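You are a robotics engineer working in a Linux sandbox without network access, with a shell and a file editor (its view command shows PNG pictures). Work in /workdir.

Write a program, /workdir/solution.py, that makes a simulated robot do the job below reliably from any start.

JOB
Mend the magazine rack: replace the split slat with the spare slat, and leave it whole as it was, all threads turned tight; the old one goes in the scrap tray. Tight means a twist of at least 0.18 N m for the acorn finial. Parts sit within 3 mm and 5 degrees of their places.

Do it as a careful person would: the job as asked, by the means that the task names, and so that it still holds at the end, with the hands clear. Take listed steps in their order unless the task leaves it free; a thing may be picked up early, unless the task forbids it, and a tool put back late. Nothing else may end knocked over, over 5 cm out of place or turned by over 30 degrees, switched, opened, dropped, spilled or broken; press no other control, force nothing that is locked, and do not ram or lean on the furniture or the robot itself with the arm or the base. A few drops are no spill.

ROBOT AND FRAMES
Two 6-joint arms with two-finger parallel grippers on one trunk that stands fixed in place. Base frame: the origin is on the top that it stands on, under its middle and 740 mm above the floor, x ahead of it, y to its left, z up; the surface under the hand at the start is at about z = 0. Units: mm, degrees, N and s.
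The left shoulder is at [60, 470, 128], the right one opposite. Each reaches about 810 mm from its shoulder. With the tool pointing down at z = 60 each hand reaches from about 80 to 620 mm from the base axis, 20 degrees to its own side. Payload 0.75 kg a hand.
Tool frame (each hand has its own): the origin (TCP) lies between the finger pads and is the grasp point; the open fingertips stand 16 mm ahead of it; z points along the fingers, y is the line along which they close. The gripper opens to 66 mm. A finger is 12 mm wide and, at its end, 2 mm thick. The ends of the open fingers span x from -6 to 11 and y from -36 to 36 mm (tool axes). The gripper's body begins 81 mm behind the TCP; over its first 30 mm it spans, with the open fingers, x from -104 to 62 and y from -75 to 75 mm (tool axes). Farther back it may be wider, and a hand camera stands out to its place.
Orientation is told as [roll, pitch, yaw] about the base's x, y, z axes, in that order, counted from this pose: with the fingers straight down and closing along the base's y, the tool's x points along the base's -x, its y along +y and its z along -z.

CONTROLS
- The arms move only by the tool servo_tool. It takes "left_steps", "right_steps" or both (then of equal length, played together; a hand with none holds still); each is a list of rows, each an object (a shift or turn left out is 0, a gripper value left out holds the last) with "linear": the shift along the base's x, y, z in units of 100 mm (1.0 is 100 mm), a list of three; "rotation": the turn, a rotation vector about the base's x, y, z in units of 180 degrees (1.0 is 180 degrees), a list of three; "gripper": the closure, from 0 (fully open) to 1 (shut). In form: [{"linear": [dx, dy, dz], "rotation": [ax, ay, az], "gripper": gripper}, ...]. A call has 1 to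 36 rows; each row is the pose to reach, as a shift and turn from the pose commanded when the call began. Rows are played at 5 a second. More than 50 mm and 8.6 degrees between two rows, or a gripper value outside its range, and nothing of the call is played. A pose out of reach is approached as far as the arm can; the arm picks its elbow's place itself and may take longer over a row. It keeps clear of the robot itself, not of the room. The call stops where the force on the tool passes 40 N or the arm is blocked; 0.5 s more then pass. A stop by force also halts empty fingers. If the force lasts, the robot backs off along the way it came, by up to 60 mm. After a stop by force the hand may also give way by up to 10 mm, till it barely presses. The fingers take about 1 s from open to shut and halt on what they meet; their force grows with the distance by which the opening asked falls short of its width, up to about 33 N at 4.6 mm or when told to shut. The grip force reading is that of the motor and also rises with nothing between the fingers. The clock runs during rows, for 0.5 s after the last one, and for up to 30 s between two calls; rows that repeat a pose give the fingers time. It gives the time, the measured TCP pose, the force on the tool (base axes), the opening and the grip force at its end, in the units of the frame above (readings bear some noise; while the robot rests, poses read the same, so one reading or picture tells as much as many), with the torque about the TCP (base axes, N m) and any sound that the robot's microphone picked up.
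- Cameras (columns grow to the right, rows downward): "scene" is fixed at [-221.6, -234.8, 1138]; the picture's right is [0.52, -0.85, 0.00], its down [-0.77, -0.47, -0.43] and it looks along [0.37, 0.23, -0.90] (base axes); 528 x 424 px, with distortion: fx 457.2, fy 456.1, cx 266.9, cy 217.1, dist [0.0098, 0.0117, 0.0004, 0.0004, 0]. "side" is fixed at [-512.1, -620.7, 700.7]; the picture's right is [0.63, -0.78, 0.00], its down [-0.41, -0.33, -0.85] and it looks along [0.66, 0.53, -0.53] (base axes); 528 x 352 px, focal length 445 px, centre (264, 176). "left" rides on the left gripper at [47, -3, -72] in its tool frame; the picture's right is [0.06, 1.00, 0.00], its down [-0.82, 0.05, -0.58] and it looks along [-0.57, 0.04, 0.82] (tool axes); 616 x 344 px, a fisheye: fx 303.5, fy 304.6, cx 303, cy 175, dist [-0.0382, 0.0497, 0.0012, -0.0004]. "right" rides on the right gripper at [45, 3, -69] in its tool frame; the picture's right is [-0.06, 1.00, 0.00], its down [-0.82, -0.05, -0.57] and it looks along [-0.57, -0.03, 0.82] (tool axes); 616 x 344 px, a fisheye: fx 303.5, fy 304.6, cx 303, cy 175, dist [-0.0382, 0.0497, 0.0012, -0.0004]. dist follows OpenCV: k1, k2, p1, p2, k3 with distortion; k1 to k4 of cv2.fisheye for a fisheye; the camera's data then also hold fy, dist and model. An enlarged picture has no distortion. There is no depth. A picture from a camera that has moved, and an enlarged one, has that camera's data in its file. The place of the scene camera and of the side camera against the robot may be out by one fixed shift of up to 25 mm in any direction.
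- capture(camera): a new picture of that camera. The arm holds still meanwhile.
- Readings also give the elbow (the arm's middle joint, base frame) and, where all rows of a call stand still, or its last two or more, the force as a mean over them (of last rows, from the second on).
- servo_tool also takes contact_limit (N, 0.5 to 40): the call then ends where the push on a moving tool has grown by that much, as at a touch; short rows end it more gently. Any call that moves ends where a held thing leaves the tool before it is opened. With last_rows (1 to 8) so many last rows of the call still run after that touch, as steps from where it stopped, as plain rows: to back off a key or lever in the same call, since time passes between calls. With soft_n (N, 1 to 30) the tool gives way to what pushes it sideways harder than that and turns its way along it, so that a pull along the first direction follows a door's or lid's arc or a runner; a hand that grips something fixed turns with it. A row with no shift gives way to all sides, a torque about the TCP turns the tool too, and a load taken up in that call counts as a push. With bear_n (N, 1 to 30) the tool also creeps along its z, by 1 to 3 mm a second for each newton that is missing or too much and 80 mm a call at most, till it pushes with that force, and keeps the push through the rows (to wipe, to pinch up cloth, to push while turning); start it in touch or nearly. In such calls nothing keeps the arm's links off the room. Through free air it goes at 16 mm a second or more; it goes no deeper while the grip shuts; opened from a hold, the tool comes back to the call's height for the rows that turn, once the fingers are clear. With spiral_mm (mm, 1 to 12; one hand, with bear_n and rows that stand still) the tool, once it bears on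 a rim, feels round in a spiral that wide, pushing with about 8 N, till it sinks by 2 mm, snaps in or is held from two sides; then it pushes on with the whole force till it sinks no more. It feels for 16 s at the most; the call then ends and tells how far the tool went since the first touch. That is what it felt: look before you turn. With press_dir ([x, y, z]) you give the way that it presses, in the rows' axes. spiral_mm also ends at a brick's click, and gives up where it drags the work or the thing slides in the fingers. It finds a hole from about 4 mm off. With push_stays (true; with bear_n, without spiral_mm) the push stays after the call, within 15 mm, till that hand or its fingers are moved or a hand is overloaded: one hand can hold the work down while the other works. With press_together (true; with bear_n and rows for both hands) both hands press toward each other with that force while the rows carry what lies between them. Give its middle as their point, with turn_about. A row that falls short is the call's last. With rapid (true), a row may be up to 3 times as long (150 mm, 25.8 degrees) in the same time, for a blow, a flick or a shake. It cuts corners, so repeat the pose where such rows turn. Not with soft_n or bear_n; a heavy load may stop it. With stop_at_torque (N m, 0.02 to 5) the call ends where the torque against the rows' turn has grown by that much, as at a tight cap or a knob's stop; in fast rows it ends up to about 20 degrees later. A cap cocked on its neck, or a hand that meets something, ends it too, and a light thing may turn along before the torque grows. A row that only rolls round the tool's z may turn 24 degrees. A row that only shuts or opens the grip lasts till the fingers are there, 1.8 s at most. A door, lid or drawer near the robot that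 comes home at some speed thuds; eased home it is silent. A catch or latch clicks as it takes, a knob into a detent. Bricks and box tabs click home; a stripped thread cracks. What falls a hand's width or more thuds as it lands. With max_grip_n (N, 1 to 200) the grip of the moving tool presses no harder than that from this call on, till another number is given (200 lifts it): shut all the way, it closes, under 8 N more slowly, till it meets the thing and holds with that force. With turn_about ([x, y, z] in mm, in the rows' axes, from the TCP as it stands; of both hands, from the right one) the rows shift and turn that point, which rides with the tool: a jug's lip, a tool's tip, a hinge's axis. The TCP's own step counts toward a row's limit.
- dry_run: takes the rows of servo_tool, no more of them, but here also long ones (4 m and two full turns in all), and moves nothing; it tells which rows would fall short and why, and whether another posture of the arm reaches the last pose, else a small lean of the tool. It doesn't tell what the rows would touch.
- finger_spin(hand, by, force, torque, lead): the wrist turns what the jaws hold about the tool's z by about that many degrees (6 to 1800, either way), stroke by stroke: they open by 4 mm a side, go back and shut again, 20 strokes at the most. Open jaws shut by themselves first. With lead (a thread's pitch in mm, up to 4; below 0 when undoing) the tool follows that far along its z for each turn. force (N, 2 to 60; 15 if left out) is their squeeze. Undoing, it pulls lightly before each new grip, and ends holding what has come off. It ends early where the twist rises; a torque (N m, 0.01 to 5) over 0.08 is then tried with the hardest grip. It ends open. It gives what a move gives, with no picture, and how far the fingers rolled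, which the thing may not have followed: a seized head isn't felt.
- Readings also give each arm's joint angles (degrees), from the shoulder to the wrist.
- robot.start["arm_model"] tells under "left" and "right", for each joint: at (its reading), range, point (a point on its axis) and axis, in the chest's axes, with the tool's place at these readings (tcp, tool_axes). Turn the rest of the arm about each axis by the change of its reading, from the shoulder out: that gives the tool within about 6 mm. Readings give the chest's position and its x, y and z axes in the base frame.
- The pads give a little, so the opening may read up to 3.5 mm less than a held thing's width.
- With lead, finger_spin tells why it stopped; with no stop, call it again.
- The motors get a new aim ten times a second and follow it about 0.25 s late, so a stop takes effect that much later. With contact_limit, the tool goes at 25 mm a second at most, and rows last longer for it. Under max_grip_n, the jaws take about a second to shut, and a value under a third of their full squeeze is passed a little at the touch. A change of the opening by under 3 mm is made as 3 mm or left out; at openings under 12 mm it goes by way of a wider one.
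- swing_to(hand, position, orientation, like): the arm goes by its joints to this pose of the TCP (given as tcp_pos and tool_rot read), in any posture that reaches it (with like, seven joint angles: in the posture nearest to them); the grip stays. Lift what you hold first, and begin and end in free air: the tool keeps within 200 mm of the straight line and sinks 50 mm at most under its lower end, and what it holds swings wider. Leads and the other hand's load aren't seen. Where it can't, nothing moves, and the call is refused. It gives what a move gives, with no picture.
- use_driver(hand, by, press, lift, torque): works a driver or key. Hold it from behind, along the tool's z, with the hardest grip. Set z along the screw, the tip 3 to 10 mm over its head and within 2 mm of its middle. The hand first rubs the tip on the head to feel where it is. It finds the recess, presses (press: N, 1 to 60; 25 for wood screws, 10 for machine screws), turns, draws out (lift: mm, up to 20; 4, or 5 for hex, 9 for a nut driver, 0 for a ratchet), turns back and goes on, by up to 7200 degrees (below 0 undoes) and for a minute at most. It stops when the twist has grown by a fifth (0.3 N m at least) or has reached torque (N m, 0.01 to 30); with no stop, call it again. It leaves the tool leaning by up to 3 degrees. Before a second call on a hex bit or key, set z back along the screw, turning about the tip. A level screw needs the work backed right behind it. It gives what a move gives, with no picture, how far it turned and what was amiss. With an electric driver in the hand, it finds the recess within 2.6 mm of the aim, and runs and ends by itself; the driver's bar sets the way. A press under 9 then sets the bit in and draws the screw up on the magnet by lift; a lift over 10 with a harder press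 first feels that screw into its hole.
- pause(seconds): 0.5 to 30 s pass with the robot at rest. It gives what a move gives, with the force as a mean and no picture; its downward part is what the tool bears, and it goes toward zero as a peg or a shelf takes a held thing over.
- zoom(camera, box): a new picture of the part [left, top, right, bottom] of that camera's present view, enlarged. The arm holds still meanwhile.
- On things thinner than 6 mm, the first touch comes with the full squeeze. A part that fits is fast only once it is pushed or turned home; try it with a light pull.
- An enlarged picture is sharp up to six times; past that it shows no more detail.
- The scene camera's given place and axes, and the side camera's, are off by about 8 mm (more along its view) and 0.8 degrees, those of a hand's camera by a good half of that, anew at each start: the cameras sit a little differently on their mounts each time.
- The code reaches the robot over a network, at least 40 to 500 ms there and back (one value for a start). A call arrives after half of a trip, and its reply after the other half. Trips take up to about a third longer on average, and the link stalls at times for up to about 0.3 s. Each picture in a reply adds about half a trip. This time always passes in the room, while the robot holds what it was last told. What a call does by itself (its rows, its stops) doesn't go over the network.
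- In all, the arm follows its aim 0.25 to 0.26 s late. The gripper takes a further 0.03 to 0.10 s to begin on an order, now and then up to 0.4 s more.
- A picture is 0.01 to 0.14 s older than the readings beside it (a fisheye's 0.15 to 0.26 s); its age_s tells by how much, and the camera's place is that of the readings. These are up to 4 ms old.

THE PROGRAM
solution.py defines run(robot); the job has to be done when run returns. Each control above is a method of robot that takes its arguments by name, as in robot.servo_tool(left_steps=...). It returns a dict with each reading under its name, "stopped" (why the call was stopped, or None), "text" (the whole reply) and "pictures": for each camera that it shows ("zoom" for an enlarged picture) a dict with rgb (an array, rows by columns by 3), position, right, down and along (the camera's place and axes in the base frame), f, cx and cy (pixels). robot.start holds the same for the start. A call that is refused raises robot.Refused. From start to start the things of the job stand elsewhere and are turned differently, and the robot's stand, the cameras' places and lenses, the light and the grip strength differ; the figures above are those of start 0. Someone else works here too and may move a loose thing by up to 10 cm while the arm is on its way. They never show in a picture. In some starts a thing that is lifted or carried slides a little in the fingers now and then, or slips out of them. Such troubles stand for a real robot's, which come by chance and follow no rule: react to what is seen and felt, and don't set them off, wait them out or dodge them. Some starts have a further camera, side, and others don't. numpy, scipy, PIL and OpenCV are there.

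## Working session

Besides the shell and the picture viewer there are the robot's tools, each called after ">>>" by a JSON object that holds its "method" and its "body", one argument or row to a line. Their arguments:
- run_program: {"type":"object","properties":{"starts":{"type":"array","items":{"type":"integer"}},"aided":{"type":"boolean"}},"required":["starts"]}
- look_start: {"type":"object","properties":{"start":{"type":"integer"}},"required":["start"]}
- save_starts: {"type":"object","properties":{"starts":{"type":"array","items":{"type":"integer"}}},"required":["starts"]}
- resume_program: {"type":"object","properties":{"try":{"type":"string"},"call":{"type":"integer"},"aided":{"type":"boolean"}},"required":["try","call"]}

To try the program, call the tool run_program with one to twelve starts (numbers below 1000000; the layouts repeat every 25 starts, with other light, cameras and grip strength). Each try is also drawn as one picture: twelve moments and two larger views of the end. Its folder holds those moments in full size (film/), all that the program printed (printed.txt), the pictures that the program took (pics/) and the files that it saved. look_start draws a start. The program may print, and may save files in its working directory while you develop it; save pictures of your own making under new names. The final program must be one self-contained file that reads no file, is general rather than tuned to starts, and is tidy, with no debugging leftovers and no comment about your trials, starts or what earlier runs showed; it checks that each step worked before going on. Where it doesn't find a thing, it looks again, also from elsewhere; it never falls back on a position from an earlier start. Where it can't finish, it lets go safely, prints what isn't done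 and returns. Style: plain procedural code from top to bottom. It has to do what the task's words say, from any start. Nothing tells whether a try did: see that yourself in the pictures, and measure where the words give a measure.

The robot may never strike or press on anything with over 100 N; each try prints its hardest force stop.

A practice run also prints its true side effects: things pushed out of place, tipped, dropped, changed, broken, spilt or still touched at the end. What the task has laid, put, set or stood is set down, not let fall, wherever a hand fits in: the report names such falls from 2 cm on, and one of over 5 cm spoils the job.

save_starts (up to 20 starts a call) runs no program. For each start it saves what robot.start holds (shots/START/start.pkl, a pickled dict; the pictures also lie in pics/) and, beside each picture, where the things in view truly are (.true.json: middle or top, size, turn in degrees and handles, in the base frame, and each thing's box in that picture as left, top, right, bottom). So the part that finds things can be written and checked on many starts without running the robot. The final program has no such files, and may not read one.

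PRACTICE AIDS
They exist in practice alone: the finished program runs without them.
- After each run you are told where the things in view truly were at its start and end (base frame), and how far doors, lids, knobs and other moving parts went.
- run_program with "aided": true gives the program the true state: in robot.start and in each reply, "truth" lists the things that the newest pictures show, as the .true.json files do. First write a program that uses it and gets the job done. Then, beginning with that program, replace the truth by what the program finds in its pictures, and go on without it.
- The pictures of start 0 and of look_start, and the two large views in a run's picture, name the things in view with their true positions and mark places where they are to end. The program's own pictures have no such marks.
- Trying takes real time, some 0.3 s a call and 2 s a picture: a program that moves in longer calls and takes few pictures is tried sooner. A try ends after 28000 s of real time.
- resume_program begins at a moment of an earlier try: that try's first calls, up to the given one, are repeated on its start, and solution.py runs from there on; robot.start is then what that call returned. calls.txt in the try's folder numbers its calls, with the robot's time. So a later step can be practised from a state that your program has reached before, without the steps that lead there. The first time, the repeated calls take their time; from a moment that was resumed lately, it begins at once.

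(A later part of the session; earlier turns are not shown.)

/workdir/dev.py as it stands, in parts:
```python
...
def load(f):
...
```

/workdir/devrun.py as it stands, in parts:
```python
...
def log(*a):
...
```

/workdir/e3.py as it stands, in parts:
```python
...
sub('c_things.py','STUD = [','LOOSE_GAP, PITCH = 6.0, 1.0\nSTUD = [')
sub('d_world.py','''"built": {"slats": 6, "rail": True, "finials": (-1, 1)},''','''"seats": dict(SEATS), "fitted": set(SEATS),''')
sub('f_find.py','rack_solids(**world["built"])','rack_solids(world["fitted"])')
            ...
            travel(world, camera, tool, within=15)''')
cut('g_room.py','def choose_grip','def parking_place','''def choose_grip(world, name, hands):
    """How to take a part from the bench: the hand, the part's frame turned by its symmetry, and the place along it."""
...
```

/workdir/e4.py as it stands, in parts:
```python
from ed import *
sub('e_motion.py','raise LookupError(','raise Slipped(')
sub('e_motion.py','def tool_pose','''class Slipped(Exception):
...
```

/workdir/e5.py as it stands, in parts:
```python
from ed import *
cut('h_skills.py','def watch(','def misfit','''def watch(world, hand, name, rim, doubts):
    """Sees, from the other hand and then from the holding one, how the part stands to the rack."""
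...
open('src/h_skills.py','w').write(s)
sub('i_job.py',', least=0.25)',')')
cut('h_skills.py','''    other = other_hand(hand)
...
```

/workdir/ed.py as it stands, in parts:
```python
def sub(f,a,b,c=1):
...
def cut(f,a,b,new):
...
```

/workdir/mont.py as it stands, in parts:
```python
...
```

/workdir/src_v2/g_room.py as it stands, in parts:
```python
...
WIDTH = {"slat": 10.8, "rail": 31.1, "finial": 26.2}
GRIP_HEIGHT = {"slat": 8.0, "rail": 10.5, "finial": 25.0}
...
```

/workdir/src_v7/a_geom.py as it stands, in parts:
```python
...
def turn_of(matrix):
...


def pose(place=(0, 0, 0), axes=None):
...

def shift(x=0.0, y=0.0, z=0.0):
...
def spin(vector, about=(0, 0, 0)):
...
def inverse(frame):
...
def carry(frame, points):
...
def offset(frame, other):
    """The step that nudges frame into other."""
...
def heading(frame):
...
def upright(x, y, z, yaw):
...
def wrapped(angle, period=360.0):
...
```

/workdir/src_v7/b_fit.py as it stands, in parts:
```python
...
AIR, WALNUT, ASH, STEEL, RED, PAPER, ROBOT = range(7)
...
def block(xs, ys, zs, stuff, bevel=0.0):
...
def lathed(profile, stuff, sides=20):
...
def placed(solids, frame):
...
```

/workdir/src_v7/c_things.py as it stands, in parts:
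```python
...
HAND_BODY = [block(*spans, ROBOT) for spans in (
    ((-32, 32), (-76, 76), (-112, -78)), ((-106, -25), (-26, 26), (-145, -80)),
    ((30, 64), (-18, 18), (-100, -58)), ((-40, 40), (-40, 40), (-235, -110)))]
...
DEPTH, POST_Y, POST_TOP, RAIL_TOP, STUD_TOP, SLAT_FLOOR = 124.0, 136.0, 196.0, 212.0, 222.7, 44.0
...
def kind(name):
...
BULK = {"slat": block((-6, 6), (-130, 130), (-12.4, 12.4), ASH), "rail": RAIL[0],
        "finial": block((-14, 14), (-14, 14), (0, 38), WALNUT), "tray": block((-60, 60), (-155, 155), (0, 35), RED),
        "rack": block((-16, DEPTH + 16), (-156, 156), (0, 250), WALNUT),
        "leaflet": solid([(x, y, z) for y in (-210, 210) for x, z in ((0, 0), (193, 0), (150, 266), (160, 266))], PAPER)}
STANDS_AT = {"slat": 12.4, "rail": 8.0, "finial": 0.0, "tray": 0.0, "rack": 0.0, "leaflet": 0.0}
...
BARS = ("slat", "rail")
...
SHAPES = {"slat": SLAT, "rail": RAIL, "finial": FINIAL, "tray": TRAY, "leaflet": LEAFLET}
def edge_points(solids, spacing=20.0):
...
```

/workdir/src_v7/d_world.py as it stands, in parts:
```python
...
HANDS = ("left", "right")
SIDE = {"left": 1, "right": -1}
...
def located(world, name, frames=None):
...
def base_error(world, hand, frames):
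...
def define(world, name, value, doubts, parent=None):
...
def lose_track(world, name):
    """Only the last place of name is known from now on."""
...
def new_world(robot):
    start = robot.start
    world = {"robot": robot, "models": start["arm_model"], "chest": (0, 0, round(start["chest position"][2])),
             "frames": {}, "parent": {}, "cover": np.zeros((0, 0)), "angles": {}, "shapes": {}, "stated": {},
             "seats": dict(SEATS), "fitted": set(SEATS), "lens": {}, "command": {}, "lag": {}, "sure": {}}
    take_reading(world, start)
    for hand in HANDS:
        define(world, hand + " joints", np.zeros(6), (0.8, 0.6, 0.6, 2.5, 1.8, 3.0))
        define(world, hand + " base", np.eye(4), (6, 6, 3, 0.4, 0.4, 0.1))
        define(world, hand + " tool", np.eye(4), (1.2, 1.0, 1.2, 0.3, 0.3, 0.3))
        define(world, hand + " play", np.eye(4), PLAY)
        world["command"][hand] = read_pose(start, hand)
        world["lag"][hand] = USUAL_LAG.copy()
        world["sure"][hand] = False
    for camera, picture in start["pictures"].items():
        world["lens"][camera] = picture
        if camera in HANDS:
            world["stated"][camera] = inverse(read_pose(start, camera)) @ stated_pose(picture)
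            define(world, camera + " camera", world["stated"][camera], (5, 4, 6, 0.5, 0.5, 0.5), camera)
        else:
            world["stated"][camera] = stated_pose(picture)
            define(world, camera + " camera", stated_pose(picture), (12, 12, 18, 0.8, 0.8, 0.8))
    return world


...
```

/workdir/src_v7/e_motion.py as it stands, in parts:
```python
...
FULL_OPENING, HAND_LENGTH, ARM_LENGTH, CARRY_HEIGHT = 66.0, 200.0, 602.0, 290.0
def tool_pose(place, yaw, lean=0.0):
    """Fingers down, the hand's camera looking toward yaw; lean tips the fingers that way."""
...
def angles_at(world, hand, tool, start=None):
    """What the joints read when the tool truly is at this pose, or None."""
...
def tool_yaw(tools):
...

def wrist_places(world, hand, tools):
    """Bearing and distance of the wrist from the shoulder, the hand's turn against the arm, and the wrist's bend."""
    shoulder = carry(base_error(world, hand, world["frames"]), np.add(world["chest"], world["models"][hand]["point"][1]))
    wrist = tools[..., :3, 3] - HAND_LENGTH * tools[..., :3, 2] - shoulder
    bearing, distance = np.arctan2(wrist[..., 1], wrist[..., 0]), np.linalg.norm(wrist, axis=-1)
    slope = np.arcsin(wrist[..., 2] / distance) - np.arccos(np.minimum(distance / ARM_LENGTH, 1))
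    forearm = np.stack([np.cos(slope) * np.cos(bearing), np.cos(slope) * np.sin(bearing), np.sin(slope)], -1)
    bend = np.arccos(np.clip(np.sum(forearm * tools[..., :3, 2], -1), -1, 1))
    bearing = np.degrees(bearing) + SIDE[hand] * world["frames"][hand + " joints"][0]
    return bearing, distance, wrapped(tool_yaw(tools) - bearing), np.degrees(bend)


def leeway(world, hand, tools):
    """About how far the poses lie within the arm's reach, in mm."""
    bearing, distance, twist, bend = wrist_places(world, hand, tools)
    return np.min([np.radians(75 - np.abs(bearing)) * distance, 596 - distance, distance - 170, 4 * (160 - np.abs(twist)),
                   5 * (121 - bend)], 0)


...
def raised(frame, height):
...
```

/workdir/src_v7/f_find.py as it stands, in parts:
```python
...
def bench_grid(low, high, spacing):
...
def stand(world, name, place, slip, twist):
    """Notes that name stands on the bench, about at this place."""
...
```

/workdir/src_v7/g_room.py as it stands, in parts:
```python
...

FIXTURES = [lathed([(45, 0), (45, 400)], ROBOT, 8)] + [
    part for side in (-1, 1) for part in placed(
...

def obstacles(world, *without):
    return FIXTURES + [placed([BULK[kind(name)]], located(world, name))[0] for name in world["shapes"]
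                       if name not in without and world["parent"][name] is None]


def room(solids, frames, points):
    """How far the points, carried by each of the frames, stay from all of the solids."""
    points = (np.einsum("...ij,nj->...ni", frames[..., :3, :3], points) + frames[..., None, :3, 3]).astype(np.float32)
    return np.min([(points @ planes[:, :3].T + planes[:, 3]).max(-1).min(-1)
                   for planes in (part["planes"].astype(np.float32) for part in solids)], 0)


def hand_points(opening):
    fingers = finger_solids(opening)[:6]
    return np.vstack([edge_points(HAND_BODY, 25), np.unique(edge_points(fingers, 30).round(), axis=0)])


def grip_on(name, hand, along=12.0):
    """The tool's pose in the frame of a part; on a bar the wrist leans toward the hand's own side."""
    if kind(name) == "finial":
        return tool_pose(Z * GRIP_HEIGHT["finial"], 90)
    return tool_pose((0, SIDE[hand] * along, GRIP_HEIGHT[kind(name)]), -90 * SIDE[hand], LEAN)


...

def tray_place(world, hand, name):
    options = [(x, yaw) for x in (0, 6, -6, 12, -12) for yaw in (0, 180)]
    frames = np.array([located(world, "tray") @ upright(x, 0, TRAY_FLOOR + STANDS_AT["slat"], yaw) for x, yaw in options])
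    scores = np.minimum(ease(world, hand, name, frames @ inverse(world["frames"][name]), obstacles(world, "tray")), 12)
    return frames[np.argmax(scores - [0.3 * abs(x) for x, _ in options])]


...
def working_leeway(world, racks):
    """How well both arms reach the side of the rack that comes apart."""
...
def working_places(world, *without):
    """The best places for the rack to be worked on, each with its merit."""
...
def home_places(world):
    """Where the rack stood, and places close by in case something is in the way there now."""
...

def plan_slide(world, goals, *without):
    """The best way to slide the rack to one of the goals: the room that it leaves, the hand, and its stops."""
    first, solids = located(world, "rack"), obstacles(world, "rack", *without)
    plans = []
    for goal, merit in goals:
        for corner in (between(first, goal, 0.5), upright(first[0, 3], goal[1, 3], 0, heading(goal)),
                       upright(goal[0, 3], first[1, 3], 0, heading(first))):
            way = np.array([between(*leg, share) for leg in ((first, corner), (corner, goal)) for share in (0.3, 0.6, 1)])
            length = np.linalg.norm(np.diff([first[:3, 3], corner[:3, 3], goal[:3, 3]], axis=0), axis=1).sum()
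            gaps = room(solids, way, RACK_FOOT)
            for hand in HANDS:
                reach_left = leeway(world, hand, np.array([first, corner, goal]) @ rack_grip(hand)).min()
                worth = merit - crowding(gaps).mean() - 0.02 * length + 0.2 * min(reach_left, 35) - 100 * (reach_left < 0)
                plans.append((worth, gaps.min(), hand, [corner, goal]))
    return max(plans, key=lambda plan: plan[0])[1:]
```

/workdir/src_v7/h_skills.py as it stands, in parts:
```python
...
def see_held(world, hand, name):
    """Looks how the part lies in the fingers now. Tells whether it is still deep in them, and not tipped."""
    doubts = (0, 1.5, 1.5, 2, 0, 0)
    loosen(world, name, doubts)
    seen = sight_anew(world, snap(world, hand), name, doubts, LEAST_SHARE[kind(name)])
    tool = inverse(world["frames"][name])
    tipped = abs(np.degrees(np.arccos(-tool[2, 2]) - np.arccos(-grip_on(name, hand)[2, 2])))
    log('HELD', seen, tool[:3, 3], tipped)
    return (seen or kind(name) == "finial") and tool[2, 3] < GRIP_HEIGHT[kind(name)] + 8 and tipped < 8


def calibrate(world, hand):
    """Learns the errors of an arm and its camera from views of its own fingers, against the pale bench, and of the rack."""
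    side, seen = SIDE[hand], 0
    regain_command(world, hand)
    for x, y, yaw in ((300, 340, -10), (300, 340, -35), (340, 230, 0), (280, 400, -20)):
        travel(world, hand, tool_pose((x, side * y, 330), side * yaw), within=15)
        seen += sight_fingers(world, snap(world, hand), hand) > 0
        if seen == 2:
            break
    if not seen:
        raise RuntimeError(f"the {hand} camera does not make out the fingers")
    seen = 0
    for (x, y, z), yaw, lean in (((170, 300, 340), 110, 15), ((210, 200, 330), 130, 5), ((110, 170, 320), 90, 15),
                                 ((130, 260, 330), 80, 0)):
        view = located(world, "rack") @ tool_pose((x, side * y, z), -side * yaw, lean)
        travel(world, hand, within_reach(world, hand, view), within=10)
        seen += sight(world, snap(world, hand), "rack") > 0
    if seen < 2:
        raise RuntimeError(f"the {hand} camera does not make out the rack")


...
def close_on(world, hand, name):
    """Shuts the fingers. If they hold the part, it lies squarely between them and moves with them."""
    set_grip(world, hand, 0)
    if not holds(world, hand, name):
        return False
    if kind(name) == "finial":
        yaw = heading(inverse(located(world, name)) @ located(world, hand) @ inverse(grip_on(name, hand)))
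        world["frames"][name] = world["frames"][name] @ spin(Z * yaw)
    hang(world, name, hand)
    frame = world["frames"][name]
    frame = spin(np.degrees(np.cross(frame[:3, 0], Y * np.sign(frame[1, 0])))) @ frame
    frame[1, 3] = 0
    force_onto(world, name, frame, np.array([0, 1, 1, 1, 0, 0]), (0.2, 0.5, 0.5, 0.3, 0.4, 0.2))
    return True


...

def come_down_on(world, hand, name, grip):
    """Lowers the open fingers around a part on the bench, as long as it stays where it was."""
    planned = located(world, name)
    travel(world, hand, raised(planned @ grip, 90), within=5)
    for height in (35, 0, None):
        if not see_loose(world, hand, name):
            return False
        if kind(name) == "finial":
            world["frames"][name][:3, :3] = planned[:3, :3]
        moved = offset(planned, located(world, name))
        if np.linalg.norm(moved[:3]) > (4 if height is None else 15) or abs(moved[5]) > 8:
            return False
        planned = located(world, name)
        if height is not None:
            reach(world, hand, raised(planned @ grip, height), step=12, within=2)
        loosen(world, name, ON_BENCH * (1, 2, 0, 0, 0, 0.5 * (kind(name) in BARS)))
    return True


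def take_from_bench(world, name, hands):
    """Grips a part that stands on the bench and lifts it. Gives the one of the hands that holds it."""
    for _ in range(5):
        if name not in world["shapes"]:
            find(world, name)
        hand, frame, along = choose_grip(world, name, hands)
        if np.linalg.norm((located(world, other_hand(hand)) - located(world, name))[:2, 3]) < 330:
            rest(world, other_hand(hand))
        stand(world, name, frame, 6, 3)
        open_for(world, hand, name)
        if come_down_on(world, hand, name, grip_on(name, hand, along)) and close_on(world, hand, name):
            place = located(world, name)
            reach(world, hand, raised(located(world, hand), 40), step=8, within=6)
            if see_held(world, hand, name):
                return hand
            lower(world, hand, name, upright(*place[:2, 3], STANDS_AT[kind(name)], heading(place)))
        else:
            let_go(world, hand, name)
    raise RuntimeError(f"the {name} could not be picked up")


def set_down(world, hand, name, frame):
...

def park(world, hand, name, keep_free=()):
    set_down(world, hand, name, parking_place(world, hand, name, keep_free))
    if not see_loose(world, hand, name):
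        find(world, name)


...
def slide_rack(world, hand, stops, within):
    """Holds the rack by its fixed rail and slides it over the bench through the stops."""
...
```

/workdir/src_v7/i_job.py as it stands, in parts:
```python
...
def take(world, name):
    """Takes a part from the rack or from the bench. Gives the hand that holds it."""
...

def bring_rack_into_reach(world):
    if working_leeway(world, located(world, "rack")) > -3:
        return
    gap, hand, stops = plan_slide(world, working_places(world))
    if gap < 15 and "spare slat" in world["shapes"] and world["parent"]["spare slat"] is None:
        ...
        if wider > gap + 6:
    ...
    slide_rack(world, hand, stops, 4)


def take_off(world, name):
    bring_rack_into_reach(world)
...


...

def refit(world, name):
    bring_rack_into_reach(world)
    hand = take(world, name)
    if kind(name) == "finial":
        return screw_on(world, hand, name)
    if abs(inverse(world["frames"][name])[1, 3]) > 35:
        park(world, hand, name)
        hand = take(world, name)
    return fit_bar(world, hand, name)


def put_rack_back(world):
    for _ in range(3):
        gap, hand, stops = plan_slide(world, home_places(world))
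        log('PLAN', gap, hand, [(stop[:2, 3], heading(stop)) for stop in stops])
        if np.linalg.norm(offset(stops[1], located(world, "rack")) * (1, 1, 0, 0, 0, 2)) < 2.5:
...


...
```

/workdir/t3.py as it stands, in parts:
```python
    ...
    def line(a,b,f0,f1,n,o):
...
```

View /workdir/v/m.png

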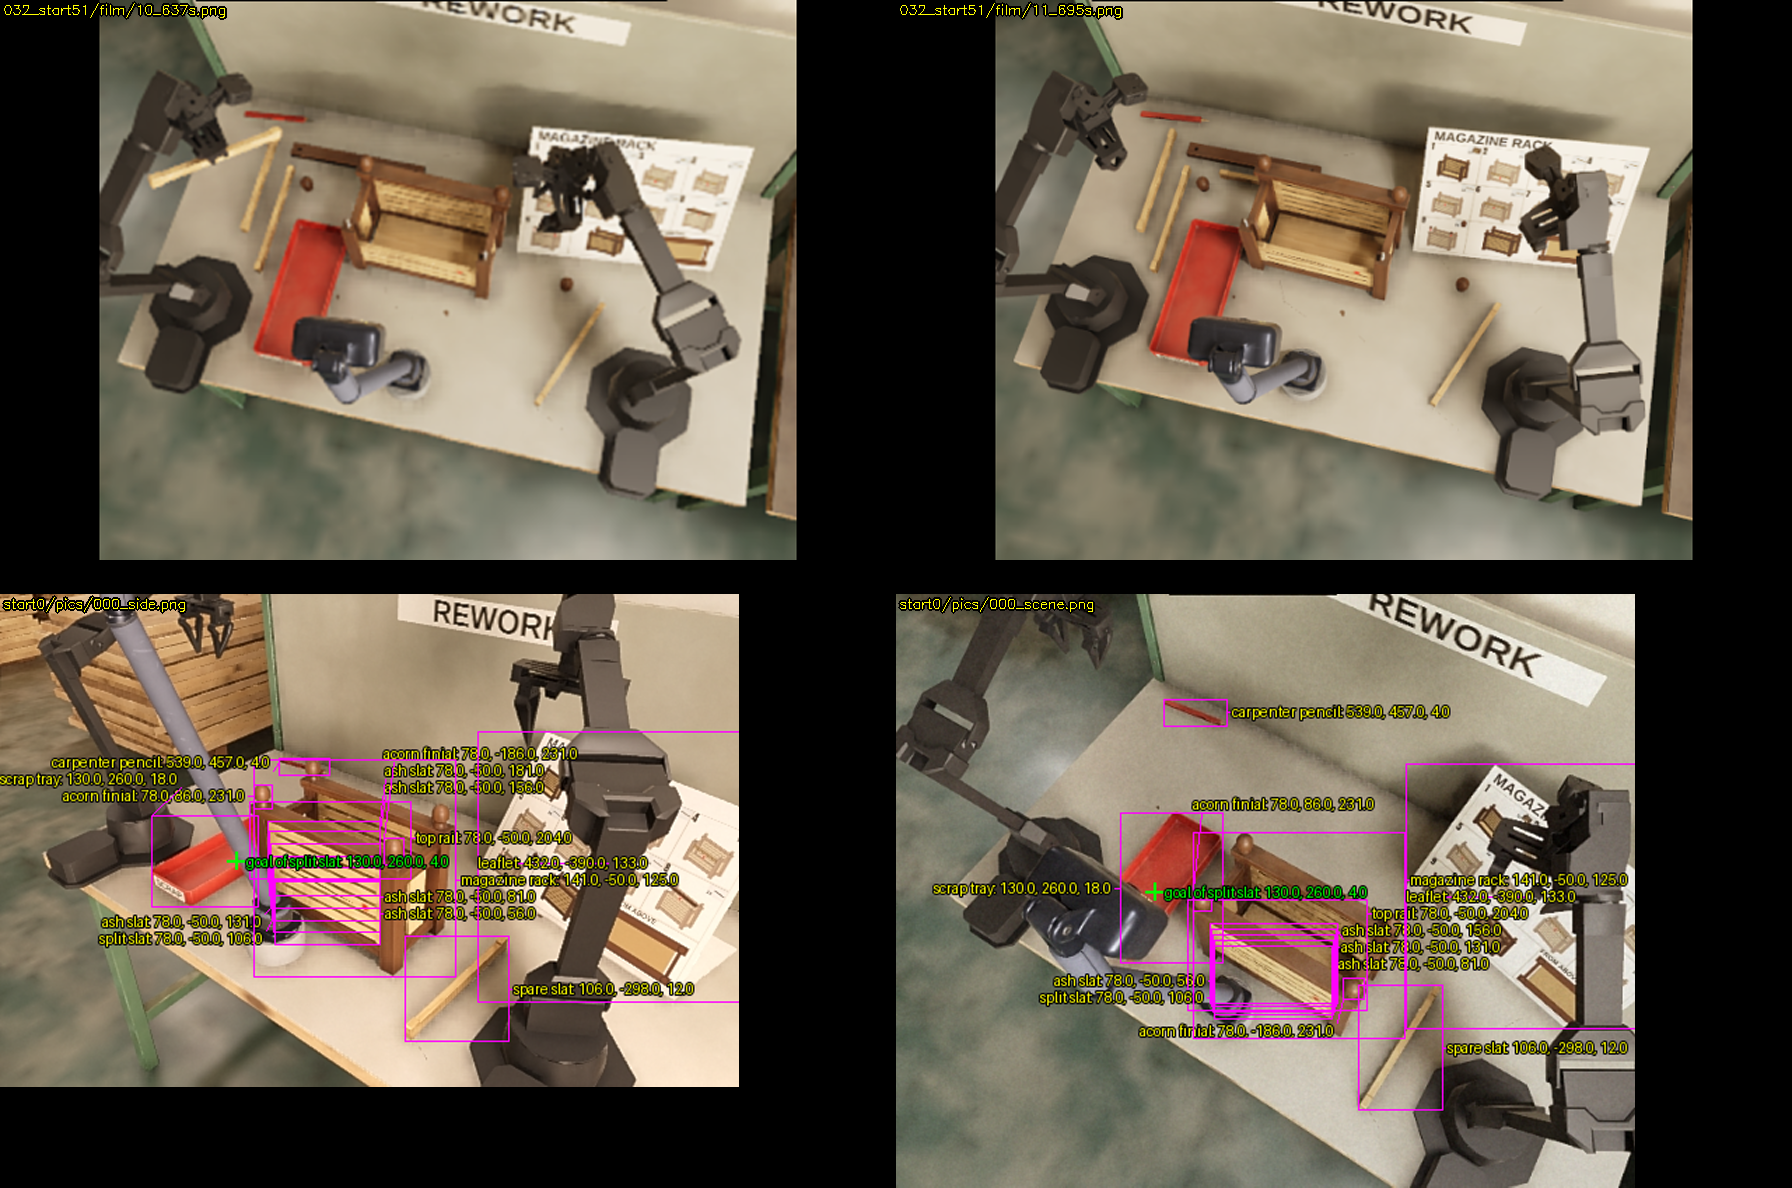

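```bash
cd /workdir && cat t28.py | head -30; cat dev.py | head -40; python3 - <<'E'
import pickle,numpy as np,devrun,cv2
G=devrun.G
s=pickle.load(open('shots/0/start.pkl','rb'))
m=s['arm_model']['left']
for k in range(7): print(k,m['at'][k],m['point'][k],m['axis'][k])
print(m['tcp'])
ims=[]
for n in (0,1,7,12):
    s=pickle.load(open(f'shots/{n}/start.pkl','rb'))
    p=s['pictures']['scene']
    xs,ys=np.arange(700,-200,-2.),np.arange(750,-750,-2.)
    g=np.stack([*np.meshgrid(xs,ys,indexing='ij'),np.zeros((len(xs),len(ys)))],-1)
    px=G['project'](p,G['carry'](G['inverse'](G['stated_pose'](p)),g)).astype(np.float32)
    im=cv2.remap(p['rgb'],px,None,cv2.INTER_LINEAR)[...,::-1].copy()
    for y in range(-700,701,100): cv2.line(im,((750-y)//2,0),((750-y)//2,450),(255,255,0) if y else (0,0,255),1); cv2.putText(im,str(y),((750-y)//2,440),0,0.35,(0,255,255))
    for x in range(-100,701,100): cv2.line(im,(0,(700-x)//2),(750,(700-x)//2),(255,255,0) if x else (0,0,255),1); cv2.putText(im,str(x),(0,(700-x)//2),0,0.35,(0,255,255))
    ims.append(im)
cv2.imwrite('v/m.png',np.vstack([np.hstack(ims[:2]),np.hstack(ims[2:])]))
E
```

```text
import pickle,numpy as np,sys,os,types
sys.path.insert(0,'/workdir'); os.chdir('/tmp')
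import devrun; G=devrun.G; globals().update(G)
w=pickle.load(open('/workdir/runs/028_start16/step09.pkl','rb'))
rng=np.random.default_rng(0)
G['play']=lambda *a,**k: None
out=[];bad=0;n=0;err=[]
cap=[]
def reach(world,hand,*stops,**o):
    cap[:]=stops
    r=G['move'](world,hand,*stops)
    if r: raise RuntimeError(r)
G['reach']=reach;G['MOVED']=lambda *a:None
while n<400:
    hand=HANDS[rng.integers(2)]
    ts=[tool_pose((rng.uniform(20,520),rng.uniform(-480,480),rng.choice([20,100,250])),rng.uniform(-180,180),15) for _ in range(2)]
    if min(min(leeway(w,hand,t),leeway(w,hand,at_height(t,290))) for t in ts)<-10: continue
    if room(FIXTURES,np.array(ts),hand_points(30)).min()<0: continue
    a=angles_at(w,hand,ts[0])
    if a is None: continue
    n+=1
    err.append(wrist_places(w,hand,ts[0])[3]-abs(a[4]))
    w['angles'][hand]=a; w['command'][hand]=arm_chain(w,hand,a)[0]
    try: G['travel'](w,hand,ts[1])
    except RuntimeError as e: bad+=1; print(e,hand,[ (t[:3,3].round(),np.array(wrist_places(w,hand,t)).round()) for t in ts]); continue
    part=inverse(tool_pose((0,0,0),0,15))
    P=[s@part for s in cap[:-1]]
    out.append((max(np.degrees(np.arccos(np.clip(p[2,2],-1,1))) for p in P),min(p[2,3] for p in P),np.linalg.norm(cap[0][:2,3]-ts[0][:2,3]),np.linalg.norm(cap[-2][:2,3]-ts[1][:2,3])))
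print(bad,n,np.percentile(out,[0,25,50,90,99,100],axis=0),np.percentile(err,[0,50,100]))
import json,cv2,numpy as np,glob
from mont import mont
def load(f):
    f=f.replace('.png','')
    d=json.load(open(f+'.json'))
    p={k:(np.array(v,float) if isinstance(v,list) else v) for k,v in d.items()}
    p['rgb']=cv2.imread(f+'.png')[:,:,::-1].copy()
    return p
def src(*names):
    import glob
    g={}
    for f in sorted(glob.glob('/workdir/src/*.py')):
        if not names or f.split('/')[-1][0] in names: exec(compile(open(f).read(),f,'exec'),g)
    return g
def draw(pic,fits,scale=1):
    im=pic['rgb'][:,:,::-1].copy()
    im=cv2.resize(im,None,fx=scale,fy=scale,interpolation=cv2.INTER_CUBIC)
    for r in fits:
        if 'pixels' not in r: continue
        for p,m in zip(r['pixels'],r.get('match',np.ones(len(r['pixels'])))):
            q=((p+0.5)*scale-0.5)*16
            cv2.circle(im,(int(q[0]),int(q[1])),14,(0,255,0) if m>0.35 else (255,0,255),-1,cv2.LINE_AA,4)
    return im
np.set_printoptions(precision=2,suppress=True,linewidth=200)
0 0.16 [60.0, 470.0, -48.0] [0.0, 0.0, -1.0]
1 -16.1 [60.0, 470.0, 0.0] [0.0027, 1.0, 0.0]
2 0.0 [60.0, 470.0, 0.0] [0.0, 0.0, 0.0]
3 80.22 [34.0, 470.1, 304.8] [0.0027, 1.0, 0.0]
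4 -0.15 [213.9, 469.6, 392.1] [-0.8997, 0.0024, -0.4365]
5 116.59 [303.9, 469.3, 435.7] [0.0016, 1.0, 0.0023]
6 -0.12 [302.6, 469.6, 331.0] [0.0123, -0.0024, 0.9999]
[301.5, 469.8, 236.0]
```

View /workdir/v/m.png

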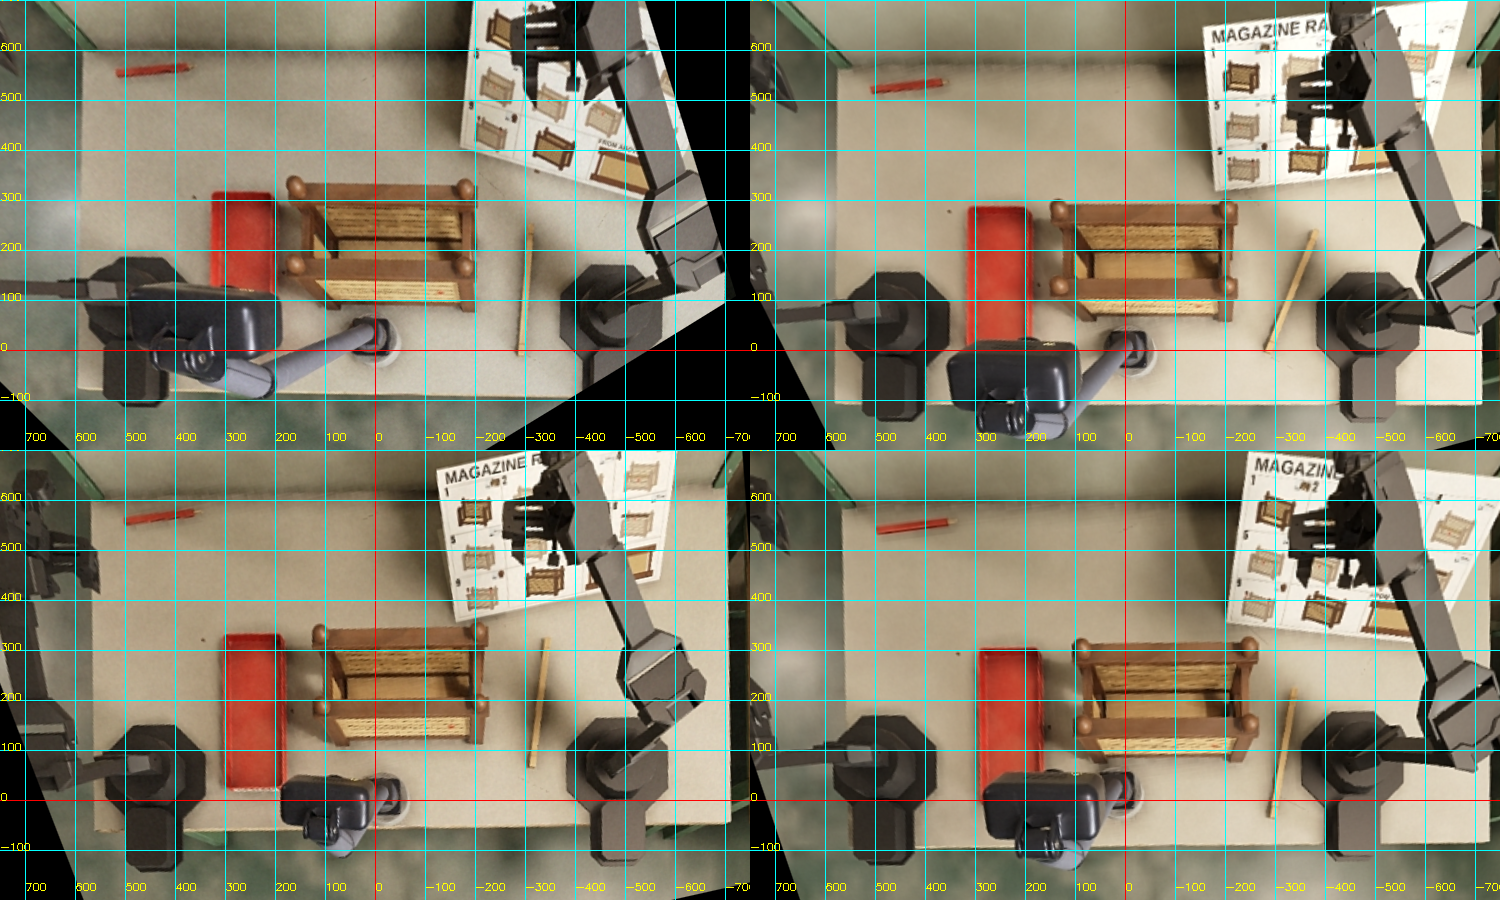

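```bash
cd /workdir && python3 - <<'E'
from ed import *
cut('e_motion.py','def wrist_places','def leeway','''def forearms(world, hand, tools):
    """For these poses of the tool: where the wrist is from the shoulder, and which way the forearm points."""
    shoulder = carry(base_error(world, hand, world["frames"]), np.add(world["chest"], world["models"][hand]["point"][1]))
    wrist = tools[..., :3, 3] - HAND_LENGTH * tools[..., :3, 2] - shoulder
    bearing, distance = np.arctan2(wrist[..., 1], wrist[..., 0]), np.linalg.norm(wrist, axis=-1)
    slope = np.arcsin(wrist[..., 2] / distance) - np.arccos(np.minimum(distance / ARM_LENGTH, 1))
    return wrist, np.stack([np.cos(slope) * np.cos(bearing), np.cos(slope) * np.sin(bearing), np.sin(slope)], -1)


def wrist_places(world, hand, tools):
    """Bearing and distance of the wrist from the shoulder, the hand's turn against the arm, and the wrist's bend."""
    wrist, forearm = forearms(world, hand, tools)
    bearing = np.degrees(np.arctan2(wrist[..., 1], wrist[..., 0])) + SIDE[hand] * world["frames"][hand + " joints"][0]
    bend = np.degrees(np.arccos(np.clip(np.sum(forearm * tools[..., :3, 2], -1), -1, 1)))
    return bearing, np.linalg.norm(wrist, axis=-1), wrapped(tool_yaw(tools) - bearing), bend


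''')
cut('g_room.py','FIXTURES =','def obstacles','''# The trunk, the wall behind the bench, and the feet of the arms.
FIXTURES = [lathed([(45, 0), (45, 400)], ROBOT, 8), block((585, 600), (-720, 570), (0, 800), PAPER)] + [
    part for side in (-1, 1) for part in placed(
        [lathed([(105, 0), (105, 25)], ROBOT, 12), lathed([(100, 0), (100, 180), (85, 260)], ROBOT, 16)], shift(60, side * 470))]
WORK_AREA = np.array([[20.0, -480.0], [505.0, 495.0]])
# Where each kind of part is best set down (as by the left hand), so that room is left for the others.
PARK_NEAR = {"finial": (400, 262), "rail": (520, 200), "slat": (340, 520)}
RACK_FOOT = edge_points([block((-14, DEPTH + 14), (-150, 150), (0, 30), WALNUT)], 10)
LEAN, GRIP_SPARE, FOREARM_RADIUS = 15.0, 24.0, 35.0


def rack_at(place):
    return placed([BULK["rack"]], place)


''')
cut('g_room.py','def room(','def hand_points','''def gaps_to(solids, points):
    """How far each set of points stays from all of the solids."""
    points = points.astype(np.float32)
    return np.min([(points @ planes[:, :3].T + planes[:, 3]).max(-1).min(-1)
                   for planes in (part["planes"].astype(np.float32) for part in solids)], 0)


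def room(solids, frames, points):
    """How far the points, carried by each of the frames, stay from all of the solids."""
    return gaps_to(solids, np.einsum("...ij,nj->...ni", frames[..., :3, :3], points) + frames[..., None, :3, 3])


''')
cut('g_room.py','def grip_on','def tray_place','''def grip_on(name, hand, along=12.0, lean=0.0):
    """The tool's pose in the frame of a part; on a bar the wrist leans toward the hand's own side."""
    if kind(name) == "finial":
        return tool_pose(Z * GRIP_HEIGHT["finial"], 90, lean)
    return tool_pose((0, SIDE[hand] * along, GRIP_HEIGHT[kind(name)]), -90 * SIDE[hand], LEAN + lean)


def well_held(world, hand, name):
    """Whether the part lies in the fingers about as it has to for fitting it."""
    miss = offset(grip_on(name, hand, 0), inverse(world["frames"][name]))
    return np.linalg.norm(miss[:3]) < 35 and np.linalg.norm(miss[3:]) < 10


def ease(world, hand, name, tools, solids):
    """The least of the room for hand and forearm and of the arm's leeway, at these poses and on the way down to them."""
    above = tools.copy()
    above[:, 2, 3] = CARRY_HEIGHT
    wrists, directions = tools[:, :3, 3] - HAND_LENGTH * tools[:, :3, 2], forearms(world, hand, tools)[1]
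    forearm = wrists[:, None] - np.arange(0, 200, 20)[:, None] * directions[:, None]
    return np.min([room(solids, tools, hand_points(WIDTH[kind(name)] + GRIP_SPARE)), gaps_to(solids, forearm) - FOREARM_RADIUS,
                   10 + leeway(world, hand, tools), np.maximum(10 + leeway(world, hand, above), 2)], 0)


def choose_grip(world, name, hands, solids):
    """How to take a part from the bench: the room left, the hand, the part's frame turned by its symmetry, and the grip."""
    if kind(name) in BARS:
        ways = [(yaw, along, lean) for yaw in (0, 180) for along in (12, 0, -12, 22, -22, 45, -45, 70, -70, 95, -95)
                for lean in (0, 20, -45)]
    else:
        ways = [(yaw, 12, lean) for yaw in range(0, 360, 15) for lean in (0, 30, -20, -35)]
    choices = []
    for hand in hands:
        options = [(located(world, name) @ spin(Z * yaw), grip_on(name, hand, along, lean)) for yaw, along, lean in ways]
        tools = np.array([frame @ grip for frame, grip in options])
        eases, twists = ease(world, hand, name, tools, solids), wrist_places(world, hand, tools)[2]
        for (frame, grip), (yaw, along, lean), room_left, twist in zip(options, ways, eases, twists):
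            cost = 0.02 * abs(along - 12) + 0.02 * abs(lean) + 11 * (abs(along) > 25 or lean != 0)
            cost += 2 * (yaw and kind(name) in BARS) + 0.002 * abs(twist) - 0.01 * SIDE[hand] * frame[1, 3]
            choices.append((min(room_left, 18) - cost if room_left > 0 else room_left - 100, room_left, hand, frame, grip))
    return max(choices, key=lambda choice: choice[0])[1:]


def parking_place(world, hand, name):
    """A free place on the bench where the hand can set its part down and take it again."""
    solids = obstacles(world) + [part for place in world["rack's way"] for part in rack_at(place)]
    grid = bench_grid(*WORK_AREA, 12.0).reshape(-1, 3) + Z * STANDS_AT[kind(name)]
    frames = np.array([upright(*point, yaw) for yaw in range(0, 360, 90) for point in grid])
    grips = (inverse(world["frames"][name]), grip_on(name, hand))
    frames = frames[np.min([leeway(world, hand, frames @ grip) for grip in grips], 0) > 5]
    points = edge_points([BULK[kind(name)]], 25)
    corners = np.einsum("fij,nj->fni", frames[:, :2, :3], points) + frames[:, None, :2, 3]
    frames = frames[np.all((corners > WORK_AREA[0] - 15) & (corners < WORK_AREA[1]), axis=(1, 2))]
    gaps = room(solids, frames, points)
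    frames, gaps = frames[gaps > 10], gaps[gaps > 10]
    scores = np.min([np.minimum(gaps, 40) / 2] + [ease(world, hand, name, frames @ grip, solids) for grip in grips], 0)
    frames, scores = frames[scores > 2], scores[scores > 2]
    if len(frames) == 0:
        raise RuntimeError(f"there is no room to set the {name} down")
    twists = wrist_places(world, hand, frames @ grips[0])[2] - wrist_places(world, hand, located(world, hand))[2]
    scores -= 0.03 * np.linalg.norm(frames[:, :2, 3] * (1, SIDE[hand]) - PARK_NEAR[kind(name)], axis=1) + 0.01 * np.abs(twists)
    return frames[scores.argmax()]


''')
sub('g_room.py','''def plan_slide(''','''def places_clear_of(world, hand, name, tool):
    """Places close to the rack's present one, each with the merit of the room that it leaves this hand at this pose."""
    places = [shift(x, y) @ located(world, "rack") for x in range(-90, 91, 15) for y in range(-90, 91, 15)]
    return [(place, 2 * min(ease(world, hand, name, tool[None], rack_at(place))[0], 15)) for place in places]


def plan_slide(''')
sub('d_world.py','''"lens": {}, "command": {}, "lag": {}, "sure": {}}''','''"rack's way": [], "lens": {}, "command": {}, "lag": {},
             "sure": {}, "gripped": {}}''')
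cut('h_skills.py','    tool = inverse(world["frames"][name])\n    tipped','def calibrate','''    slip = offset(inverse(world["gripped"][hand]), inverse(world["frames"][name]))
    log('HELD', seen, slip)
    return (seen or kind(name) not in BARS) and slip[2] > -9 and abs(slip[4]) < 8


''')
sub('h_skills.py','''(0.2, 0.5, 0.5, 0.3, 0.4, 0.2))
    return True''','''(0.2, 0.5, 0.5, 0.3, 0.4, 0.2))
    world["gripped"][hand] = frame
    return True''')
sub('h_skills.py','''        hand, frame, along = choose_grip(world, name, hands)
''','''        room_left, hand, frame, grip = choose_grip(world, name, hands, obstacles(world, name))
        log('GRIP', room_left, hand, frame[:3, 3], heading(frame), grip[:3, 3], turn_of(grip @ inverse(grip_on(name, hand))))
        if room_left < 0 and make_room(world, name, hands, room_left):
            continue
''')
sub('h_skills.py','come_down_on(world, hand, name, grip_on(name, hand, along))','come_down_on(world, hand, name, grip)')
sub('h_skills.py','''def take_from_bench''','''def make_room(world, name, hands, room_left):
    """Slides the rack away from a part if it is the rack that keeps the hands off it. Tells whether it did."""
    wider, hand, frame, grip = choose_grip(world, name, hands, obstacles(world, name, "rack"))
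    if wider > room_left + 3:
        slide_rack(world, *plan_slide(world, places_clear_of(world, hand, name, frame @ grip))[1:], 4)
    elif room_left < -8:
        lose_track(world, name)
        raise RuntimeError(f"there is no room to take the {name}")
    return wider > room_left + 3


def take_from_bench''')
sub('h_skills.py','''def park(world, hand, name, keep_free=()):
    set_down(world, hand, name, parking_place(world, hand, name, keep_free))''','''def park(world, hand, name):
    set_down(world, hand, name, parking_place(world, hand, name))''')
cut('i_job.py','def bring_rack_into_reach','def take_off','''def rack_in_reach(world):
    return working_leeway(world, located(world, "rack")) > -3


def bring_rack_into_reach(world):
    if rack_in_reach(world):
        return
    gap, hand, stops = plan_slide(world, working_places(world))
    if gap < 15 and "spare slat" in world["shapes"] and world["parent"]["spare slat"] is None:
        wider, _, world["rack's way"] = plan_slide(world, working_places(world, "spare slat"), "spare slat")
        if wider > gap + 6:
            park(world, take(world, "spare slat"), "spare slat")
            gap, hand, stops = plan_slide(world, working_places(world))
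    log('PLAN', gap, hand, [(stop[:2, 3], heading(stop)) for stop in stops])
    world["rack's way"] = stops[1:]
    slide_rack(world, hand, stops, 4)


''')
cut('i_job.py','def refit','def put_rack_back','''def refit(world, name):
    for _ in range(3):
        bring_rack_into_reach(world)
        hand = take(world, name)
        if rack_in_reach(world) and well_held(world, hand, name):
            return (fit_bar if kind(name) in BARS else screw_on)(world, hand, name)
        park(world, hand, name)
    raise RuntimeError(f"the {name} cannot be gripped so as to fit it")


''')
sub('i_job.py','''        gap, hand, stops = plan_slide(world, home_places(world))
        log('PLAN', gap, hand,''','''        _, hand, stops = plan_slide(world, home_places(world))
        log('PLAN', hand,''')
E
cat > t29.py <<'E'
# offline: parking sequence for saved worlds (state after slide)
import pickle,numpy as np,sys,os,glob,cv2,time
sys.path.insert(0,'/workdir'); os.chdir('/tmp')
import devrun; G=devrun.G; globals().update(G)
def top(w,extra=()):
    im=np.full((360,620,3),235,np.uint8)
    P=lambda p: np.stack([(600-p[...,1])/2,(620-p[...,0])/2],-1).astype(np.int32)
    for part in FIXTURES: cv2.fillConvexPoly(im,cv2.convexHull(P(part['ends'].reshape(-1,3))),(120,120,120))
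    for n in w['shapes']:
        c={'slat':(60,170,220),'rail':(30,60,120),'finial':(30,60,120),'tray':(60,60,220),'rack':(90,120,150),'leaflet':(255,255,255)}[kind(n).split()[-1]]
        cv2.fillConvexPoly(im,cv2.convexHull(P(carry(located(w,n),BULK[kind(n)]['ends'].reshape(-1,3)))),c)
    for T in extra:
        for part in HAND_BODY: cv2.polylines(im,[cv2.convexHull(P(carry(T,part['ends'].reshape(-1,3))))],True,(0,160,0))
    return im
def load(f):
    w=pickle.load(open(f,'rb')); w.setdefault("rack's way",[]); w.setdefault('gripped',{}); return w
def parked(w,verbose=True):
    out=[]
    for name in w['above']:
        hand='right' if name=='right finial' else 'left'
        a=angles_at(w,hand,located(w,'rack')@raised(w['seats'][name],60)@(tool_pose(Z*25,0) if kind(name)=='finial' else grip_on(name,hand)))
        w['angles'][hand]=a
        define(w,name,inverse(grip_on(name,hand)),np.ones(6),hand); w['shapes'][name]=SHAPES[kind(name)]
        t=time.time(); p=parking_place(w,hand,name)
        stand(w,name,p,1,1); out.append('%s(%d,%d,%d)'%(name[-4:],*p[:2,3],heading(p)))
    es=[choose_grip(w,n,HANDS if kind(n) in BARS else [n.split()[0]],obstacles(w,n))[0] for n in w['above']]
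    if verbose: print(' '.join(out),np.round(es),'%.1fs'%(time.time()-t))
if __name__=='__main__':
    ims=[]
    for f in sorted(glob.glob('/workdir/runs/029_*/step02.pkl')):
        w=load(f); parked(w); ims.append(top(w))
    cv2.imwrite('/workdir/v/m.png',np.vstack([np.hstack(ims[i:i+3]) for i in range(0,12,3)]))
E
python3 t29.py
```

```text
nial(260,-276,180) nial(404,264,-90) rail(488,276,0) slat(356,480,90) slat(284,348,-90) slat(320,408,90) [24. 19. 18. 16.  9.  9.] 1.0s
nial(164,-252,180) nial(404,264,-90) rail(488,276,0) slat(356,480,90) slat(356,312,0) slat(440,324,0) [19. 19.  5. 11. 25.  5.] 0.9s
nial(284,-300,180) nial(404,264,-90) rail(488,276,0) slat(356,480,90) slat(344,312,0) slat(440,324,0) [19. 19.  5. 11. 24.  5.] 1.1s
nial(332,-276,-90) nial(404,264,-90) rail(488,276,0) slat(356,480,90) slat(284,348,-90) slat(320,408,90) [20. 19. 18. 16.  9.  9.] 1.2s
nial(188,-252,-90) nial(404,264,0) rail(488,276,0) slat(356,480,90) slat(356,312,0) slat(440,324,0) [29. 19.  5. 11. 19.  5.] 0.9s
nial(404,-240,180) nial(404,264,-90) rail(488,276,0) slat(356,480,90) slat(284,348,-90) slat(320,408,90) [20. 18. 18. 16.  9.  9.] 1.1s
nial(308,-264,180) nial(404,264,-90) rail(488,276,0) slat(356,480,90) slat(272,348,-90) slat(320,408,90) [22. 19. 21. 16.  9.  9.] 1.2s
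nial(344,-264,180) nial(404,264,-90) rail(488,276,0) slat(356,480,90) slat(320,396,90) slat(320,444,90) [18. 25. 21.  3.  9.  3.] 1.1s
nial(296,-252,180) nial(404,264,-90) rail(488,276,0) slat(356,480,90) slat(344,312,0) slat(440,324,0) [22. 19.  5. 11. 22.  5.] 0.9s
nial(248,-252,-90) nial(404,264,-90) rail(488,276,0) slat(356,480,90) slat(308,360,-90) slat(320,408,90) [23. 26. 21. 16.  9.  9.] 0.9s
nial(272,-372,180) nial(404,264,-90) rail(488,276,0) slat(356,480,90) slat(332,312,0) slat(440,324,0) [19. 19.  5. 11. 21.  5.] 0.9s
nial(308,-276,-90) nial(404,264,-90) rail(488,276,0) slat(356,480,90) slat(308,360,90) slat(320,408,90) [19. 27. 21. 16.  9.  9.] 1.0s
```

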